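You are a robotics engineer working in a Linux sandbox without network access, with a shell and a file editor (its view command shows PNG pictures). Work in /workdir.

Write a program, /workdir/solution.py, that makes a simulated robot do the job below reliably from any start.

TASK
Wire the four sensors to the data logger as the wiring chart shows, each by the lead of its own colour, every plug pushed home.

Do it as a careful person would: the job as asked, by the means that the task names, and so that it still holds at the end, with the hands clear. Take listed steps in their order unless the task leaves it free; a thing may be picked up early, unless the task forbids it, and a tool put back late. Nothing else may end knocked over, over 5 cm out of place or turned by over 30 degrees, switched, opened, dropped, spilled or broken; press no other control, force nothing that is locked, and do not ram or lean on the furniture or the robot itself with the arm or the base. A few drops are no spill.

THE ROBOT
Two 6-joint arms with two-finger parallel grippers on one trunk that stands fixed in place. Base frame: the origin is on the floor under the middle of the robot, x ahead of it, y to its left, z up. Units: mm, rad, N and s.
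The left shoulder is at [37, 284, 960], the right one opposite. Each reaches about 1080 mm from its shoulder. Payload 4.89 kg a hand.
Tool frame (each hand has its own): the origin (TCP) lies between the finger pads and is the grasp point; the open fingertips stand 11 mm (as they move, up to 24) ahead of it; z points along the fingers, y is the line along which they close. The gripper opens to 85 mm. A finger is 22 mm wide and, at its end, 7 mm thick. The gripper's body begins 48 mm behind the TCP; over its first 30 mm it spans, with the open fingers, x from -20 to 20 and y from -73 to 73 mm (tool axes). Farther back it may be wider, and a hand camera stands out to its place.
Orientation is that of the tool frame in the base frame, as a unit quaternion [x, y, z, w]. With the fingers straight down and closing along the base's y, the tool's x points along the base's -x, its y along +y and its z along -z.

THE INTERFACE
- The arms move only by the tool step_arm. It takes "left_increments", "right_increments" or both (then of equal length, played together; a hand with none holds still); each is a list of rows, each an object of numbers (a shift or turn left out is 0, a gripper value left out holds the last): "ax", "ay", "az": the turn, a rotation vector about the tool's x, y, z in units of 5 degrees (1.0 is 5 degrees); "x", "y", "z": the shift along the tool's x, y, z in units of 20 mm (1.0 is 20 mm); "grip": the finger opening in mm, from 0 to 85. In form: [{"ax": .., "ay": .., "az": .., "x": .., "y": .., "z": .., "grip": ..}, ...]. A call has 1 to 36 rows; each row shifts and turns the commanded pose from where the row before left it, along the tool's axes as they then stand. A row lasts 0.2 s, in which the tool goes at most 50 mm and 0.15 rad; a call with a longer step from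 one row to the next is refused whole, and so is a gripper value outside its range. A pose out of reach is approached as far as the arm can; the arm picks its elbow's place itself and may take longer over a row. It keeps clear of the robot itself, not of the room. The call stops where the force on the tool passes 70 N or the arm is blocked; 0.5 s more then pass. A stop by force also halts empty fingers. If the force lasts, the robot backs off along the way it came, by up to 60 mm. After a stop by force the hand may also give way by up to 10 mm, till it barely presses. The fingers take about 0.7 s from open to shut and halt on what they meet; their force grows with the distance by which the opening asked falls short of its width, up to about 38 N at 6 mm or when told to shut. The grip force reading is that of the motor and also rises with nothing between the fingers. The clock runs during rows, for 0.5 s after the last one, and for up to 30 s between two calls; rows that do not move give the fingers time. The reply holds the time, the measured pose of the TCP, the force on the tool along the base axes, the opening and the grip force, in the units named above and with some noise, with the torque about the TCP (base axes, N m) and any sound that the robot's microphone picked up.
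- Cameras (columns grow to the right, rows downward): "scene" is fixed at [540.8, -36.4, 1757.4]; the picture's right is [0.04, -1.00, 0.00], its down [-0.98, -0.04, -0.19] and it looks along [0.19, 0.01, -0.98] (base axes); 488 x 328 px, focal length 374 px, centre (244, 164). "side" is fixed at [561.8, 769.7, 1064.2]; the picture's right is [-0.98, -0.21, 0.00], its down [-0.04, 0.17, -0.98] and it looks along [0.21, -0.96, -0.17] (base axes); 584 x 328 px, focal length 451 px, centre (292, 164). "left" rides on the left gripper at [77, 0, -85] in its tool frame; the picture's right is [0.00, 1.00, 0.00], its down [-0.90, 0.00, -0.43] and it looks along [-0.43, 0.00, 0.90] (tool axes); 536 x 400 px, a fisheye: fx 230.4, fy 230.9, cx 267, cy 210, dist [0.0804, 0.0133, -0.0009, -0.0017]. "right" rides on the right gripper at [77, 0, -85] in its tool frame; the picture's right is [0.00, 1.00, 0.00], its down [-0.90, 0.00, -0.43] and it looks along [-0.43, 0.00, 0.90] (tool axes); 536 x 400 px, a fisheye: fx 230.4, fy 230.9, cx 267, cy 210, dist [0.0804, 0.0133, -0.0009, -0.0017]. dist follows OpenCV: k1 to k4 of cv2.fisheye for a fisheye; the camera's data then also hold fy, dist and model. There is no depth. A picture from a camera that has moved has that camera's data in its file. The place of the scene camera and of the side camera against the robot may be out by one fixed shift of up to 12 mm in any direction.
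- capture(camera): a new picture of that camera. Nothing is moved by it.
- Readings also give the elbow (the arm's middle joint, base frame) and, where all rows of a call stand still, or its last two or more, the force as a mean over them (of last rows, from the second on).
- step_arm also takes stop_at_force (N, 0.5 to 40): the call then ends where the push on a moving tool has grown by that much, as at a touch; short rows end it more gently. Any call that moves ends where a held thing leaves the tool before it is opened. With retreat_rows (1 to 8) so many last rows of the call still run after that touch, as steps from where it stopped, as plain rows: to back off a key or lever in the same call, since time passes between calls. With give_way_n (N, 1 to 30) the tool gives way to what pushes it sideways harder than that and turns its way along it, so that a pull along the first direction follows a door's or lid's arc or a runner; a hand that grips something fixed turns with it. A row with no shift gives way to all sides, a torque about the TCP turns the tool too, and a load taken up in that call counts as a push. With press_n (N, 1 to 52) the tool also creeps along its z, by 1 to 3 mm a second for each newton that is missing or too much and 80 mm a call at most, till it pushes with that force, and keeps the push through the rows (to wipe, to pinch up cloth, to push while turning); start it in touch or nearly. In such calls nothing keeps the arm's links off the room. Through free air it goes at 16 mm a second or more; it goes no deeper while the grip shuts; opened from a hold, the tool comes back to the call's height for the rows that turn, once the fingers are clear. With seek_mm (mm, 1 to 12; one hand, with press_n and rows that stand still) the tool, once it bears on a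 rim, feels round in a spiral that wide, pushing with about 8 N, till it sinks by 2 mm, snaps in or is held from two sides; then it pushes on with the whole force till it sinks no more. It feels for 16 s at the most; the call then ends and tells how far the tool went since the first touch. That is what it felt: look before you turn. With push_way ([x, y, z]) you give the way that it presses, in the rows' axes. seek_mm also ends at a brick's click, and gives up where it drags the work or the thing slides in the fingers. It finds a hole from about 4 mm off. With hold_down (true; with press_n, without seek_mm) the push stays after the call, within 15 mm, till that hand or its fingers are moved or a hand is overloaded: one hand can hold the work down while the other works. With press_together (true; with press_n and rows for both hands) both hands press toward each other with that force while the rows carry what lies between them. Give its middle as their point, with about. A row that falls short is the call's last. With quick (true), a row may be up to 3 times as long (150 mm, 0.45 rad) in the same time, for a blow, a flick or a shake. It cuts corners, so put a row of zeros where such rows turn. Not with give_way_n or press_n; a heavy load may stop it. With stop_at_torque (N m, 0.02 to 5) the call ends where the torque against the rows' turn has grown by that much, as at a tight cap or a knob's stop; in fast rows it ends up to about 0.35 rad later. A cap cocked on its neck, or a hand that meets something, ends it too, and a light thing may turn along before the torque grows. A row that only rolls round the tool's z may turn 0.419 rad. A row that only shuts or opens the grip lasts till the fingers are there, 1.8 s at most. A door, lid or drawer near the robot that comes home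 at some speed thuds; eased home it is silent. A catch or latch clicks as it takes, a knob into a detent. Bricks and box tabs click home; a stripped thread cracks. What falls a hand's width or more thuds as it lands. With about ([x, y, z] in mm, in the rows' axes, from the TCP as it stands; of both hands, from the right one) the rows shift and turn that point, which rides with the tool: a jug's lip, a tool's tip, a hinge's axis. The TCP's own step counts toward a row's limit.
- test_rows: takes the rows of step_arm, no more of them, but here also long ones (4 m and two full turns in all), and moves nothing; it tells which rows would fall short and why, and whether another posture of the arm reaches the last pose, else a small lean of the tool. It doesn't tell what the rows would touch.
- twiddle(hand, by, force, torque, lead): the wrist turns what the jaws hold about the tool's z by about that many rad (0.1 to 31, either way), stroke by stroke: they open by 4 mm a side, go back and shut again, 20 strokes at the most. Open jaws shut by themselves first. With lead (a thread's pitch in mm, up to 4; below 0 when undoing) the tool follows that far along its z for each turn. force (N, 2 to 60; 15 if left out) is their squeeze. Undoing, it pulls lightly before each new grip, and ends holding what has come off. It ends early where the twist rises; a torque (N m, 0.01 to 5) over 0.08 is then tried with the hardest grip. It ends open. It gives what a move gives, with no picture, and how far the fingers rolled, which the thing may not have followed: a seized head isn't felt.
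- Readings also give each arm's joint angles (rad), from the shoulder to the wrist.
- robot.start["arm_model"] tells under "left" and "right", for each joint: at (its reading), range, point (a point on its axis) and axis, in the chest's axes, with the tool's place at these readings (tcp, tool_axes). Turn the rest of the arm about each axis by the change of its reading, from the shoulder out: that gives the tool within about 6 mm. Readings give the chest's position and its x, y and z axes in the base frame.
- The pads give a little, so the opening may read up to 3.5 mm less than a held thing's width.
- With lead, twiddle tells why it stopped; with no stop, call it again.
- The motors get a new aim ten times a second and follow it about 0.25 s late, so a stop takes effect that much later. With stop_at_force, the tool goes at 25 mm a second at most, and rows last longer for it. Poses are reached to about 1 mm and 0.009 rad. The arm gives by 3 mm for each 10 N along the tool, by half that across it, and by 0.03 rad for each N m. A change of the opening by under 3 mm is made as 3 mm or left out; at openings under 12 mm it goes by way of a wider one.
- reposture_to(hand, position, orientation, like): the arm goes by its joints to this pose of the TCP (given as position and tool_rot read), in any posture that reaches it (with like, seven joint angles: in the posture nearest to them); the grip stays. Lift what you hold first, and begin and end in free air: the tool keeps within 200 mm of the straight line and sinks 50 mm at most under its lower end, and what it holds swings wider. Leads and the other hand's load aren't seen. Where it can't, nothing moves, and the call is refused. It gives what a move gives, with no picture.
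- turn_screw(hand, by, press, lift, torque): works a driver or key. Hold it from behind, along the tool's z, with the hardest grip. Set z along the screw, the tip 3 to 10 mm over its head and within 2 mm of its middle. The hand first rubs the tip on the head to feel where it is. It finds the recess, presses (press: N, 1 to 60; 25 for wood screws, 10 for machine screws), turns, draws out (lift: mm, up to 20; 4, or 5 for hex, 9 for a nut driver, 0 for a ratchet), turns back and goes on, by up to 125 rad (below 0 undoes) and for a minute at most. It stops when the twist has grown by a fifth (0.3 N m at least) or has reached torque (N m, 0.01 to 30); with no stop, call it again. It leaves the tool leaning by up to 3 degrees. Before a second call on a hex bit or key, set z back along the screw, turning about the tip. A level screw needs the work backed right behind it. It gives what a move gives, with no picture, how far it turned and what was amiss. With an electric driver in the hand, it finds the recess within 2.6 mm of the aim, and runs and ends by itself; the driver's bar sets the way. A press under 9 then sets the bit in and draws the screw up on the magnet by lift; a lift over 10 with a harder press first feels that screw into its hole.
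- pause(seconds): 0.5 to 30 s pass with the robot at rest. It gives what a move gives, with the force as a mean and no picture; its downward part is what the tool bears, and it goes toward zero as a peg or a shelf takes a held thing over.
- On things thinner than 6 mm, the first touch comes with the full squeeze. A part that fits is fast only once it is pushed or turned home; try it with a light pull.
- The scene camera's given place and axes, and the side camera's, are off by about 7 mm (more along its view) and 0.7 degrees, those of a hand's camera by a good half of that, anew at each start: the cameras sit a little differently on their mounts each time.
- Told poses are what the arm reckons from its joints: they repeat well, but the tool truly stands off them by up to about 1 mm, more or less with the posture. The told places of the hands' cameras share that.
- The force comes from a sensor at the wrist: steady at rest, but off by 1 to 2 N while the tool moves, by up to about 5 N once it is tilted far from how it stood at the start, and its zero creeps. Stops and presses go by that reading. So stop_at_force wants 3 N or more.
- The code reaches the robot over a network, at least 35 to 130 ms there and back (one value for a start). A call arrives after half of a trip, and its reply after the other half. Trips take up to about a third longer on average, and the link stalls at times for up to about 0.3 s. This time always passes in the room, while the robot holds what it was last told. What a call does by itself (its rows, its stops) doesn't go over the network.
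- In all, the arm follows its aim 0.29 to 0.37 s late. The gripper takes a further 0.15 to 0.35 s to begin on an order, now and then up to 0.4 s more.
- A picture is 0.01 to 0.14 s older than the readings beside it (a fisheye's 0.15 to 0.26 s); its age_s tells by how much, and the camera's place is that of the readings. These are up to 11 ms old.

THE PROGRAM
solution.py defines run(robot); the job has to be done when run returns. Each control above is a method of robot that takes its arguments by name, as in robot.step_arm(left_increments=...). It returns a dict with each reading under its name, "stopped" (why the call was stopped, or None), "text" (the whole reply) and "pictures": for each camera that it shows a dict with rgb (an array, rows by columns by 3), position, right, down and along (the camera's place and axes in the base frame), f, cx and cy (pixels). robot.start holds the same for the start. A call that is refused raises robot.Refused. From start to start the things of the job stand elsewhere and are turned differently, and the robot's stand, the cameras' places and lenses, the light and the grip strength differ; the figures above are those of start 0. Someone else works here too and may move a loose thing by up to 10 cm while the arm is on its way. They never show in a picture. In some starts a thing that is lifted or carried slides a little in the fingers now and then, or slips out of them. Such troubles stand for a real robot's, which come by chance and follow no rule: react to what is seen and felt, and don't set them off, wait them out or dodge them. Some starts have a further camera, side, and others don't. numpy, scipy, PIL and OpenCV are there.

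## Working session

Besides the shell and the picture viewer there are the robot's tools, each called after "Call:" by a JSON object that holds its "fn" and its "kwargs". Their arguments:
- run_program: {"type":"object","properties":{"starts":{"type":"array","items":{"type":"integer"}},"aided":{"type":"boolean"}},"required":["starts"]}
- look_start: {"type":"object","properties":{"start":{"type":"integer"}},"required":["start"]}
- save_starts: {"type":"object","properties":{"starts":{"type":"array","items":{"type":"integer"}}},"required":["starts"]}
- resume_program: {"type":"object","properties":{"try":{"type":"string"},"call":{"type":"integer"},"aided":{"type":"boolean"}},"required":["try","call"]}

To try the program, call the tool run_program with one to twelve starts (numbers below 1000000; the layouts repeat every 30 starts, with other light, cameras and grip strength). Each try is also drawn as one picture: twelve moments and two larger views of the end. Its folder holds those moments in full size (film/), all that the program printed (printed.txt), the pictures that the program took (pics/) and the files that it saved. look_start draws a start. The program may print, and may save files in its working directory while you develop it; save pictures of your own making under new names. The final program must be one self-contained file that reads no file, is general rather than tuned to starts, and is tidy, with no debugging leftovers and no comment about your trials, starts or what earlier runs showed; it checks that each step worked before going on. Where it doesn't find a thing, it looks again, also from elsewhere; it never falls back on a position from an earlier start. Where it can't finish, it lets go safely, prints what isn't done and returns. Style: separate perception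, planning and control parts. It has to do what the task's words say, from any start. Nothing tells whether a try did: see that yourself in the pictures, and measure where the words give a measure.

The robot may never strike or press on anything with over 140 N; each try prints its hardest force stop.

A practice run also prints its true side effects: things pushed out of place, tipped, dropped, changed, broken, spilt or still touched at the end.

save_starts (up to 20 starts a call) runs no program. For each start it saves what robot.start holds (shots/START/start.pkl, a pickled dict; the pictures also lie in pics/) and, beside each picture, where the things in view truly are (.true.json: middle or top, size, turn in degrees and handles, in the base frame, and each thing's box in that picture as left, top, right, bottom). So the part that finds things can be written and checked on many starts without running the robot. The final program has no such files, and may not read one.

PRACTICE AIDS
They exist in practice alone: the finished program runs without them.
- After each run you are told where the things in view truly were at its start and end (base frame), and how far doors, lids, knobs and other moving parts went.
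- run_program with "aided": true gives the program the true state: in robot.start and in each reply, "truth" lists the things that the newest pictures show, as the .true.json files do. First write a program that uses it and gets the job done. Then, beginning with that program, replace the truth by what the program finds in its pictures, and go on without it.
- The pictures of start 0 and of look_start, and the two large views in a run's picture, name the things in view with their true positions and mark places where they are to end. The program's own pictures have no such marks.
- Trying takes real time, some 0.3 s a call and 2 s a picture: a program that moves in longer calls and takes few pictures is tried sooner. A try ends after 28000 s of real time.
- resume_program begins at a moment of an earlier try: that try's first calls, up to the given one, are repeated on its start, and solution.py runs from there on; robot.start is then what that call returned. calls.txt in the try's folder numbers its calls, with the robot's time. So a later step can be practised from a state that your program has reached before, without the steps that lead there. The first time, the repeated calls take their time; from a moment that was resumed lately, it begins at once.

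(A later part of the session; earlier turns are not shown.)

Call:
{"fn": "run_program", "kwargs": {"starts": [5000,5031,5062,5093,5124,5155,5186,5217,5248,5279]}}

```text
start 5000: the program ran to its end; ended at 908 s after 335 calls; force stops 0; side effects: none; picture: runs/021_start5000/film.png
truly, at the start (base frame, mm): red lead middle [645.0, -318.0, 743.0]; red plug middle [671.0, -204.0, 747.0], turned -22.0 degrees; red plug middle [710.0, -220.0, 747.0], turned 156.0 degrees; yellow lead middle [812.0, 74.0, 743.0]; yellow plug middle [752.0, -21.0, 747.0], turned -33.0 degrees; yellow plug middle [787.0, -44.0, 747.0], turned 145.0 degrees; blue lead middle [701.0, 128.0, 743.0]; blue plug middle [657.0, 18.0, 747.0], turned -10.0 degrees; blue plug middle [698.0, 10.0, 747.0], turned 167.0 degrees; green lead middle [746.0, -247.0, 743.0]; green plug middle [776.0, -133.0, 747.0], turned -11.0 degrees; green plug middle [814.0, -151.0, 747.0], turned 154.0 degrees; sieve lid middle [710.0, 395.0, 754.0], turned -90.0 degrees
truly, at the end (base frame, mm): red lead middle [756.0, 50.0, 778.0]; red plug middle [835.0, -92.0, 785.0], turned -91.0 degrees; red plug middle [835.0, 193.0, 785.0], turned 90.0 degrees; yellow lead middle [725.0, 37.0, 763.0]; yellow plug middle [835.0, 10.0, 785.0], turned 92.0 degrees; yellow plug middle [835.0, 99.0, 786.0], turned 85.0 degrees; blue lead middle [723.0, -202.0, 761.0]; blue plug middle [834.0, -249.0, 785.0], turned -71.0 degrees; blue plug middle [835.0, -160.0, 785.0], turned 90.0 degrees; green lead middle [754.0, -198.0, 761.0]; green plug middle [835.0, -58.0, 785.0], turned -75.0 degrees; green plug middle [834.0, -343.0, 785.0], turned 87.0 degrees; sieve lid middle [710.0, 395.0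, 754.0], turned -90.0 degrees; teal sieve middle [705.0, 510.0, 756.0], turned -98.0 degrees; bleed cap middle [690.0, -635.0, 752.0], turned -90.0 degrees; black sieve middle [825.0, 395.0, 756.0], turned -110.0 degrees
All four sensors are wired.

start 5031: the program ran to its end; ended at 899 s after 319 calls; force stops 0; side effects: none; picture: runs/021_start5031/film.png
truly, at the start (base frame, mm): red lead middle [717.0, -121.0, 743.0]; red plug middle [716.0, -3.0, 747.0], turned -4.0 degrees; red plug middle [758.0, -10.0, 747.0], turned 170.0 degrees; yellow lead middle [871.0, 330.0, 743.0]; yellow plug middle [825.0, 226.0, 747.0], turned -22.0 degrees; yellow plug middle [863.0, 210.0, 747.0], turned 156.0 degrees; blue lead middle [686.0, 196.0, 742.0]; blue plug middle [718.0, 82.0, 746.0], turned -153.0 degrees; blue plug middle [755.0, 101.0, 746.0], turned -153.0 degrees; green lead middle [807.0, -62.0, 743.0]; green plug middle [818.0, 55.0, 747.0], turned -1.0 degrees; green plug middle [859.0, 43.0, 747.0], turned 164.0 degrees
truly, at the end (base frame, mm): red lead middle [804.0, 198.0, 773.0]; red plug middle [885.0, 58.0, 785.0], turned -142.0 degrees; red plug middle [885.0, 343.0, 785.0], turned 90.0 degrees; yellow lead middle [774.0, 194.0, 762.0]; yellow plug middle [885.0, 160.0, 785.0], turned 106.0 degrees; yellow plug middle [885.0, 249.0, 785.0], turned 90.0 degrees; blue lead middle [773.0, -54.0, 762.0]; blue plug middle [885.0, -99.0, 785.0], turned -91.0 degrees; blue plug middle [885.0, -11.0, 785.0], turned 90.0 degrees; green lead middle [804.0, -49.0, 761.0]; green plug middle [885.0, 91.0, 785.0], turned -83.0 degrees; green plug middle [885.0, -193.0, 785.0], turned 88.0 degrees; bleed cap middle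 [740.0, -485.0, 752.0], turned -90.0 degrees; sheathed clay specimen middle [760.0, -555.0, 778.0], turned -90.0 degrees; sieve lid middle [760.0, 545.0, 754.0], turned -90.0 degrees; cell head middle [850.0, -400.0, 765.0], turned -90.0 degrees
All four sensors are wired.

start 5062: the program ran to its end; ended at 887 s after 318 calls; force stops 0; side effects: none; picture: runs/021_start5062/film.png
truly, at the start (base frame, mm): red lead middle [631.0, -218.0, 743.0]; red plug middle [649.0, -102.0, 746.0], turned -20.0 degrees; red plug middle [689.0, -116.0, 746.0], turned -20.0 degrees; yellow lead middle [815.0, 185.0, 743.0]; yellow plug middle [781.0, 73.0, 747.0], turned -8.0 degrees; yellow plug middle [823.0, 66.0, 747.0], turned 172.0 degrees; blue lead middle [670.0, 102.0, 743.0]; blue plug middle [644.0, -13.0, 747.0], turned -1.0 degrees; blue plug middle [686.0, -15.0, 747.0], turned 176.0 degrees; green lead middle [770.0, -292.0, 743.0]; green plug middle [761.0, -174.0, 747.0], turned 9.0 degrees; green plug middle [802.0, -179.0, 747.0], turned 173.0 degrees; sieve lid middle [710.0, 395.0, 754.0], turned -90.0 degrees
truly, at the end (base frame, mm): red lead middle [754.0, 53.0, 778.0]; red plug middle [835.0, -92.0, 785.0], turned 88.0 degrees; red plug middle [835.0, 193.0, 785.0], turned 91.0 degrees; yellow lead middle [723.0, 54.0, 761.0]; yellow plug middle [835.0, 10.0, 785.0], turned 134.0 degrees; yellow plug middle [835.0, 99.0, 785.0], turned 90.0 degrees; blue lead middle [723.0, -203.0, 761.0]; blue plug middle [835.0, -249.0, 785.0], turned -91.0 degrees; blue plug middle [835.0, -160.0, 785.0], turned 97.0 degrees; green lead middle [754.0, -199.0, 762.0]; green plug middle [835.0, -58.0, 785.0], turned -65.0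 degrees; green plug middle [835.0, -343.0, 785.0], turned 90.0 degrees; sieve lid middle [710.0, 395.0, 754.0], turned -90.0 degrees; teal sieve middle [705.0, 510.0, 756.0], turned -98.0 degrees; bleed cap middle [690.0, -635.0, 752.0], turned -90.0 degrees; black sieve middle [825.0, 395.0, 756.0], turned -110.0 degrees
All four sensors are wired.

start 5093: the program ran to its end; ended at 848 s after 311 calls; force stops 0; side effects: none; picture: runs/021_start5093/film.png
truly, at the start (base frame, mm): red lead middle [618.0, -255.0, 740.0]; red plug middle [653.0, -143.0, 746.0], turned -29.0 degrees; red plug middle [690.0, -163.0, 746.0], turned -30.0 degrees; yellow lead middle [705.0, 217.0, 743.0]; yellow plug middle [754.0, 110.0, 747.0], turned 35.0 degrees; yellow plug middle [789.0, 133.0, 747.0], turned -154.0 degrees; blue lead middle [653.0, 72.0, 743.0]; blue plug middle [696.0, -37.0, 747.0], turned 36.0 degrees; blue plug middle [732.0, -15.0, 747.0], turned -149.0 degrees; green lead middle [772.0, -279.0, 743.0]; green plug middle [770.0, -161.0, 747.0], turned 6.0 degrees; green plug middle [812.0, -168.0, 747.0], turned 170.0 degrees; sieve lid middle [710.0, 445.0, 754.0], turned -90.0 degrees; black sieve middle [825.0, 445.0, 756.0], turned -110.0 degrees
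truly, at the end (base frame, mm): red lead middle [759.0, 100.0, 772.0]; red plug middle [835.0, -42.0, 785.0], turned -90.0 degrees; red plug middle [835.0, 243.0, 785.0], turned 90.0 degrees; yellow lead middle [725.0, 100.0, 758.0]; yellow plug middle [835.0, 60.0, 785.0], turned 92.0 degrees; yellow plug middle [835.0, 149.0, 785.0], turned 92.0 degrees; blue lead middle [732.0, -149.0, 762.0]; blue plug middle [835.0, -110.0, 785.0], turned 90.0 degrees; blue plug middle [835.0, -199.0, 785.0], turned 92.0 degrees; green lead middle [753.0, -147.0, 763.0]; green plug middle [835.0, -8.0, 785.0], turned 91.0 degrees; green plug middle [835.0, -293.0, 785.0], turned 89.0 degrees; sieve lid middle [710.0, 445.0, 754.0], turned -90.0 degrees; teal sieve middle [705.0, 560.0, 756.0], turned -98.0 degrees; bleed cap middle [690.0, -585.0, 752.0], turned -90.0 degrees; cell head middle [800.0, -500.0, 765.0], turned -90.0 degrees
All four sensors are wired.

start 5124: the program ran to its end; ended at 945 s after 353 calls; force stops 0; side effects: none; picture: runs/021_start5124/film.png
truly, at the start (base frame, mm): red lead middle [732.0, -115.0, 745.0]; red plug middle [665.0, -17.0, 746.0], turned -151.0 degrees; red plug middle [701.0, -3.0, 746.0], turned -156.0 degrees; yellow lead middle [736.0, 216.0, 743.0]; yellow plug middle [759.0, 100.0, 747.0], turned 22.0 degrees; yellow plug middle [798.0, 116.0, 747.0], turned -167.0 degrees; blue lead middle [632.0, 228.0, 743.0]; blue plug middle [642.0, 110.0, 746.0], turned -164.0 degrees; blue plug middle [682.0, 122.0, 746.0], turned -164.0 degrees; green lead middle [799.0, -155.0, 744.0]; green plug middle [782.0, -46.0, 747.0], turned -168.0 degrees; green plug middle [822.0, -34.0, 747.0],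 turned 177.0 degrees; cell head middle [800.0, -450.0, 765.0], turned -90.0 degrees; bleed cap middle [690.0, -535.0, 752.0], turned -90.0 degrees; sieve lid middle [710.0, 495.0, 754.0], turned -90.0 degrees; sheathed clay specimen middle [710.0, -605.0, 778.0], turned -90.0 degrees
truly, at the end (base frame, mm): red lead middle [753.0, 151.0, 776.0]; red plug middle [835.0, 8.0, 785.0], turned 89.0 degrees; red plug middle [835.0, 293.0, 785.0], turned 91.0 degrees; yellow lead middle [723.0, 154.0, 761.0]; yellow plug middle [835.0, 110.0, 785.0], turned -103.0 degrees; yellow plug middle [835.0, 199.0, 785.0], turned 93.0 degrees; blue lead middle [724.0, -98.0, 761.0]; blue plug middle [835.0, -149.0, 785.0], turned 91.0 degrees; blue plug middle [835.0, -60.0, 785.0], turned -91.0 degrees; green lead middle [754.0, -98.0, 760.0]; green plug middle [835.0, 41.0, 785.0], turned -74.0 degrees; green plug middle [835.0, -243.0, 785.0], turned 87.0 degrees; sieve lid middle [710.0, 495.0, 754.0], turned -90.0 degrees; bleed cap middle [690.0, -535.0, 752.0], turned -90.0 degrees; sheathed clay specimen middle [710.0, -605.0, 778.0], turned -90.0 degrees; cell head middle [800.0, -450.0, 765.0], turned -90.0 degrees
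All four sensors are wired.

start 5155: the program ran to its end; ended at 811 s after 302 calls; force stops 0; side effects: none; picture: runs/021_start5155/film.png
truly, at the start (base frame, mm): red lead middle [626.0, -262.0, 742.0]; red plug middle [643.0, -145.0, 746.0], turned -19.0 degrees; red plug middle [683.0, -159.0, 746.0], turned -20.0 degrees; yellow lead middle [817.0, 239.0, 743.0]; yellow plug middle [765.0, 135.0, 747.0], turned -18.0 degrees; yellow plug middle [805.0, 121.0, 747.0], turned 158.0 degrees; blue lead middle [651.0, 109.0, 743.0]; blue plug middle [649.0, -8.0, 747.0], turned 10.0 degrees; blue plug middle [690.0, -2.0, 747.0], turned -172.0 degrees; green lead middle [708.0, -220.0, 743.0]; green plug middle [731.0, -105.0, 747.0], turned -2.0 degrees; green plug middle [770.0, -120.0, 747.0], turned 157.0 degrees; sieve lid middle [710.0, 445.0, 754.0], turned -90.0 degrees
truly, at the end (base frame, mm): red lead middle [751.0, 98.0, 769.0]; red plug middle [835.0, 243.0, 785.0], turned -89.0 degrees; red plug middle [835.0, -42.0, 785.0], turned -91.0 degrees; yellow lead middle [724.0, 99.0, 760.0]; yellow plug middle [835.0, 60.0, 785.0], turned 98.0 degrees; yellow plug middle [835.0, 149.0, 785.0], turned 91.0 degrees; blue lead middle [723.0, -156.0, 761.0]; blue plug middle [835.0, -199.0, 785.0], turned 179.0 degrees; blue plug middle [835.0, -110.0, 785.0], turned 90.0 degrees; green lead middle [753.0, -150.0, 762.0]; green plug middle [834.0, -9.0, 784.0], turned -83.0 degrees; green plug middle [835.0, -293.0, 785.0], turned 88.0 degrees; sieve lid middle [710.0, 445.0, 754.0], turned -90.0 degrees; teal sieve middle [705.0, 560.0, 756.0], turned -98.0 degrees; bleed cap middle [690.0, -585.0, 752.0], turned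 -90.0 degrees; cell head middle [800.0, -500.0, 765.0], turned -90.0 degrees
All four sensors are wired.

start 5186: the program ran to its end; ended at 829 s after 295 calls; force stops 0; side effects: none; picture: runs/021_start5186/film.png
truly, at the start (base frame, mm): red lead middle [703.0, -316.0, 743.0]; red plug middle [670.0, -203.0, 747.0], turned 12.0 degrees; red plug middle [712.0, -198.0, 747.0], turned -175.0 degrees; yellow lead middle [763.0, 12.0, 743.0]; yellow plug middle [746.0, -105.0, 747.0], turned 2.0 degrees; yellow plug middle [788.0, -104.0, 747.0], turned 173.0 degrees; blue lead middle [659.0, 9.0, 743.0]; blue plug middle [641.0, -107.0, 747.0], turned 3.0 degrees; blue plug middle [683.0, -106.0, 747.0], turned -180.0 degrees; green lead middle [819.0, -349.0, 743.0]; green plug middle [777.0, -243.0, 747.0], turned -164.0 degrees; green plug middle [817.0, -229.0, 747.0], turned -161.0 degrees; sieve lid middle [710.0, 345.0, 754.0], turned -90.0 degrees
truly, at the end (base frame, mm): red lead middle [751.0, 2.0, 767.0]; red plug middle [835.0, 143.0, 785.0], turned -81.0 degrees; red plug middle [834.0, -142.0, 785.0], turned 89.0 degrees; yellow lead middle [724.0, 2.0, 759.0]; yellow plug middle [835.0, -40.0, 785.0], turned 165.0 degrees; yellow plug middle [835.0, 49.0, 785.0], turned 90.0 degrees; blue lead middle [724.0, -248.0, 761.0]; blue plug middle [835.0, -299.0, 785.0], turned -103.0 degrees; blue plug middle [835.0, -210.0, 785.0], turned 90.0 degrees; green lead middle [753.0, -247.0, 764.0]; green plug middle [835.0, -108.0, 785.0], turned -90.0 degrees; green plug middle [835.0, -393.0, 785.0], turned 90.0 degrees; sieve lid middle [710.0, 345.0, 754.0], turned -90.0 degrees; teal sieve middle [705.0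, 460.0, 756.0], turned -98.0 degrees; black sieve middle [825.0, 345.0, 756.0], turned -110.0 degrees; yellow sieve middle [818.0, 465.0, 756.0], turned -92.0 degrees
All four sensors are wired.

start 5217: the program ran to its end; ended at 1188 s after 436 calls; force stops 0; side effects: none; picture: runs/021_start5217/film.png
truly, at the start (base frame, mm): red lead middle [693.0, -256.0, 743.0]; red plug middle [706.0, -139.0, 747.0], turned -14.0 degrees; red plug middle [746.0, -151.0, 747.0], turned 163.0 degrees; yellow lead middle [836.0, 201.0, 743.0]; yellow plug middle [842.0, 83.0, 747.0], turned 14.0 degrees; yellow plug middle [883.0, 93.0, 747.0], turned -175.0 degrees; blue lead middle [788.0, 55.0, 743.0]; blue plug middle [817.0, -59.0, 747.0], turned 26.0 degrees; blue plug middle [855.0, -41.0, 747.0], turned -157.0 degrees; green lead middle [796.0, -299.0, 743.0]; green plug middle [809.0, -182.0, 747.0], turned -2.0 degrees; green plug middle [849.0, -194.0, 747.0], turned 163.0 degrees; cell head middle [850.0, -550.0, 765.0], turned -90.0 degrees; bleed cap middle [740.0, -635.0, 752.0], turned -90.0 degrees
truly, at the end (base frame, mm): red lead middle [805.0, 49.0, 779.0]; red plug middle [885.0, -92.0, 785.0], turned -90.0 degrees; red plug middle [885.0, 193.0, 785.0], turned 91.0 degrees; yellow lead middle [773.0, 52.0, 761.0]; yellow plug middle [885.0, 10.0, 785.0], turned 146.0 degrees; yellow plug middle [885.0, 99.0, 785.0], turned 91.0 degrees; blue lead middle [773.0, -206.0, 761.0]; blue plug middle [885.0, -249.0, 785.0], turned -91.0 degrees; blue plug middle [885.0, -160.0, 785.0], turned 91.0 degrees; green lead middle [804.0, -199.0, 761.0]; green plug middle [885.0, -59.0, 785.0], turned -77.0 degrees;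 green plug middle [885.0, -343.0, 785.0], turned 77.0 degrees; sieve lid middle [760.0, 395.0, 754.0], turned -90.0 degrees; teal sieve middle [755.0, 510.0, 756.0], turned -98.0 degrees; bleed cap middle [740.0, -635.0, 752.0], turned -90.0 degrees; black sieve middle [875.0, 395.0, 756.0], turned -110.0 degrees
All four sensors are wired.

start 5248: the program ran to its end; ended at 813 s after 309 calls; force stops 0; side effects: none; picture: runs/021_start5248/film.png
truly, at the start (base frame, mm): red lead middle [646.0, -239.0, 743.0]; red plug middle [657.0, -122.0, 747.0], turned -13.0 degrees; red plug middle [697.0, -133.0, 747.0], turned 164.0 degrees; yellow lead middle [811.0, 203.0, 743.0]; yellow plug middle [764.0, 95.0, 747.0], turned -13.0 degrees; yellow plug middle [805.0, 85.0, 747.0], turned 158.0 degrees; blue lead middle [737.0, 125.0, 743.0]; blue plug middle [699.0, 13.0, 747.0], turned -7.0 degrees; blue plug middle [741.0, 7.0, 747.0], turned 170.0 degrees; green lead middle [730.0, -235.0, 743.0]; green plug middle [762.0, -122.0, 747.0], turned -12.0 degrees; green plug middle [800.0, -141.0, 747.0], turned 153.0 degrees; cell head middle [800.0, -500.0, 765.0], turned -90.0 degrees; bleed cap middle [690.0, -585.0, 752.0], turned -90.0 degrees
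truly, at the end (base frame, mm): red lead middle [760.0, 102.0, 772.0]; red plug middle [835.0, -42.0, 785.0], turned -71.0 degrees; red plug middle [835.0, 243.0, 785.0], turned 89.0 degrees; yellow lead middle [725.0, 102.0, 759.0]; yellow plug middle [835.0, 60.0, 785.0], turned -92.0 degrees; yellow plug middle [835.0, 149.0, 785.0], turned 91.0 degrees; blue lead middle [723.0, -160.0, 760.0]; blue plug middle [835.0, -199.0, 785.0], turned 92.0 degrees; blue plug middle [834.0, -110.0, 784.0], turned 100.0 degrees; green lead middle [753.0, -149.0, 762.0]; green plug middle [835.0, -9.0, 785.0], turned 50.0 degrees; green plug middle [835.0, -293.0, 785.0], turned 90.0 degrees; sieve lid middle [710.0, 445.0, 754.0], turned -90.0 degrees; teal sieve middle [705.0, 560.0, 756.0], turned -98.0 degrees; bleed cap middle [690.0, -585.0, 752.0], turned -90.0 degrees; cell head middle [800.0, -500.0, 765.0], turned -90.0 degrees
All four sensors are wired.

start 5279: the program ran to its end; ended at 967 s after 353 calls; force stops 0; side effects: none; picture: runs/021_start5279/film.png
truly, at the start (base frame, mm): red lead middle [683.0, -161.0, 743.0]; red plug middle [640.0, -51.0, 747.0], turned 17.0 degrees; red plug middle [681.0, -43.0, 747.0], turned -169.0 degrees; yellow lead middle [743.0, 295.0, 743.0]; yellow plug middle [774.0, 182.0, 747.0], turned 27.0 degrees; yellow plug middle [811.0, 199.0, 747.0], turned -159.0 degrees; blue lead middle [682.0, 319.0, 745.0]; blue plug middle [667.0, 203.0, 747.0], turned 179.0 degrees; blue plug middle [691.0, 204.0, 747.0], turned 179.0 degrees; green lead middle [774.0, -167.0, 743.0]; green plug middle [753.0, -52.0, 747.0], turned 15.0 degrees; green plug middle [795.0, -52.0, 747.0], turned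 179.0 degrees; cell head middle [800.0, -450.0, 765.0], turned -90.0 degrees; bleed cap middle [690.0, -535.0, 752.0], turned -90.0 degrees; sieve lid middle [710.0, 495.0, 754.0], turned -90.0 degrees; sheathed clay specimen middle [710.0, -605.0, 778.0], turned -90.0 degrees
truly, at the end (base frame, mm): red lead middle [752.0, 147.0, 770.0]; red plug middle [835.0, 292.0, 785.0], turned -102.0 degrees; red plug middle [835.0, 8.0, 785.0], turned 89.0 degrees; yellow lead middle [724.0, 148.0, 760.0]; yellow plug middle [835.0, 110.0, 785.0], turned 94.0 degrees; yellow plug middle [835.0, 199.0, 785.0], turned 88.0 degrees; blue lead middle [732.0, -99.0, 762.0]; blue plug middle [835.0, -60.0, 785.0], turned 88.0 degrees; blue plug middle [835.0, -149.0, 785.0], turned 91.0 degrees; green lead middle [753.0, -98.0, 763.0]; green plug middle [835.0, 41.0, 785.0], turned 75.0 degrees; green plug middle [834.0, -243.0, 786.0], turned 95.0 degrees; sieve lid middle [710.0, 495.0, 754.0], turned -90.0 degrees; bleed cap middle [690.0, -535.0, 752.0], turned -90.0 degrees; sheathed clay specimen middle [710.0, -605.0, 778.0], turned -90.0 degrees; cell head middle [800.0, -450.0, 765.0], turned -90.0 degrees
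All four sensors are wired.
```

View /workdir/runs/021_start5217/film.png

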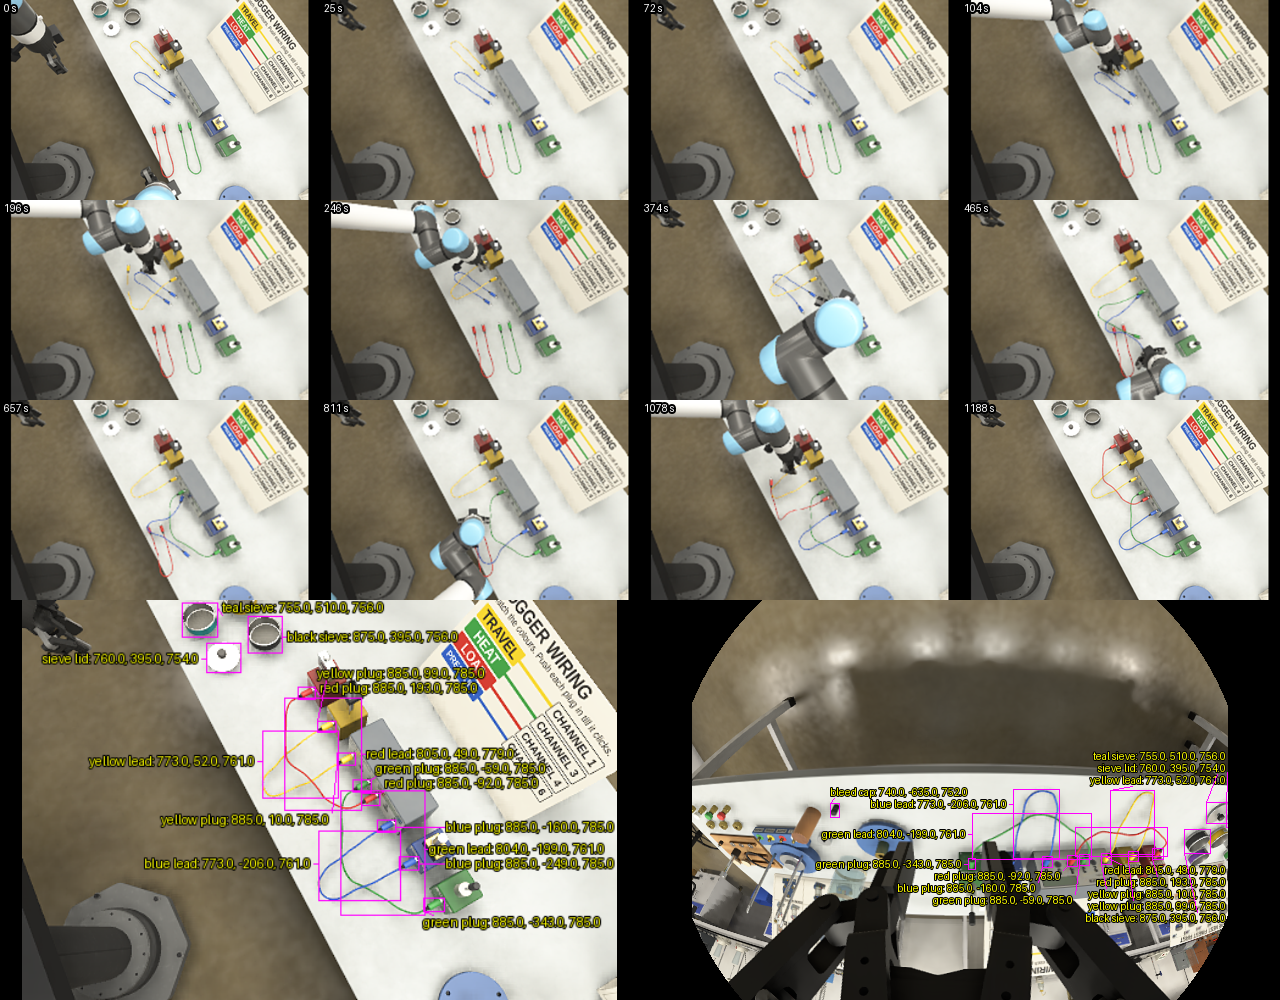

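```bash
cd /workdir; cat src/*.py | cmp - solution.py && echo "solution.py is the clean build"; grep -n -i "truth\|pickle\|open(\|fault\|debug\|todo\|start [0-9]" solution.py; ls runs/021_start5217; grep -l -i "thud" runs/0{19,20,21}_*/*.txt 2>/dev/null; head -3 runs/021_start5217/calls.txt; ls runs/021_start5217/pics | wc -l; for r in runs/0{19,20,21}_*; do echo -n "${r##*start}:$(grep -c capture $r/calls.txt) "; done; echo
```

```text
solution.py is the clean build
770:    return max((view for view in views if view.sees(point)), default=None,
1055:    return min(filter(None, options), key=lambda option: option[0], default=None)
1155:                    for name in self.leads[colour] if name in self.rig.filled), default=0.0)
1914:    rig, random = worker.rig, np.random.default_rng(0)
calls.txt
film
film.png
pics
printed.txt
solution.py
1 2.3 s step_arm
2 2.5 s capture
3 2.7 s capture
240
3000:82 3031:117 3062:85 3093:87 3124:80 3155:85 3186:80 3217:88 3248:80 3279:85 4000:80 4031:90 4062:80 4093:80 4124:80 4155:80 4186:98 4217:85 4248:91 4279:93 5000:87 5031:85 5062:85 5093:82 5124:90 5155:80 5186:80 5217:116 5248:80 5279:95 
```

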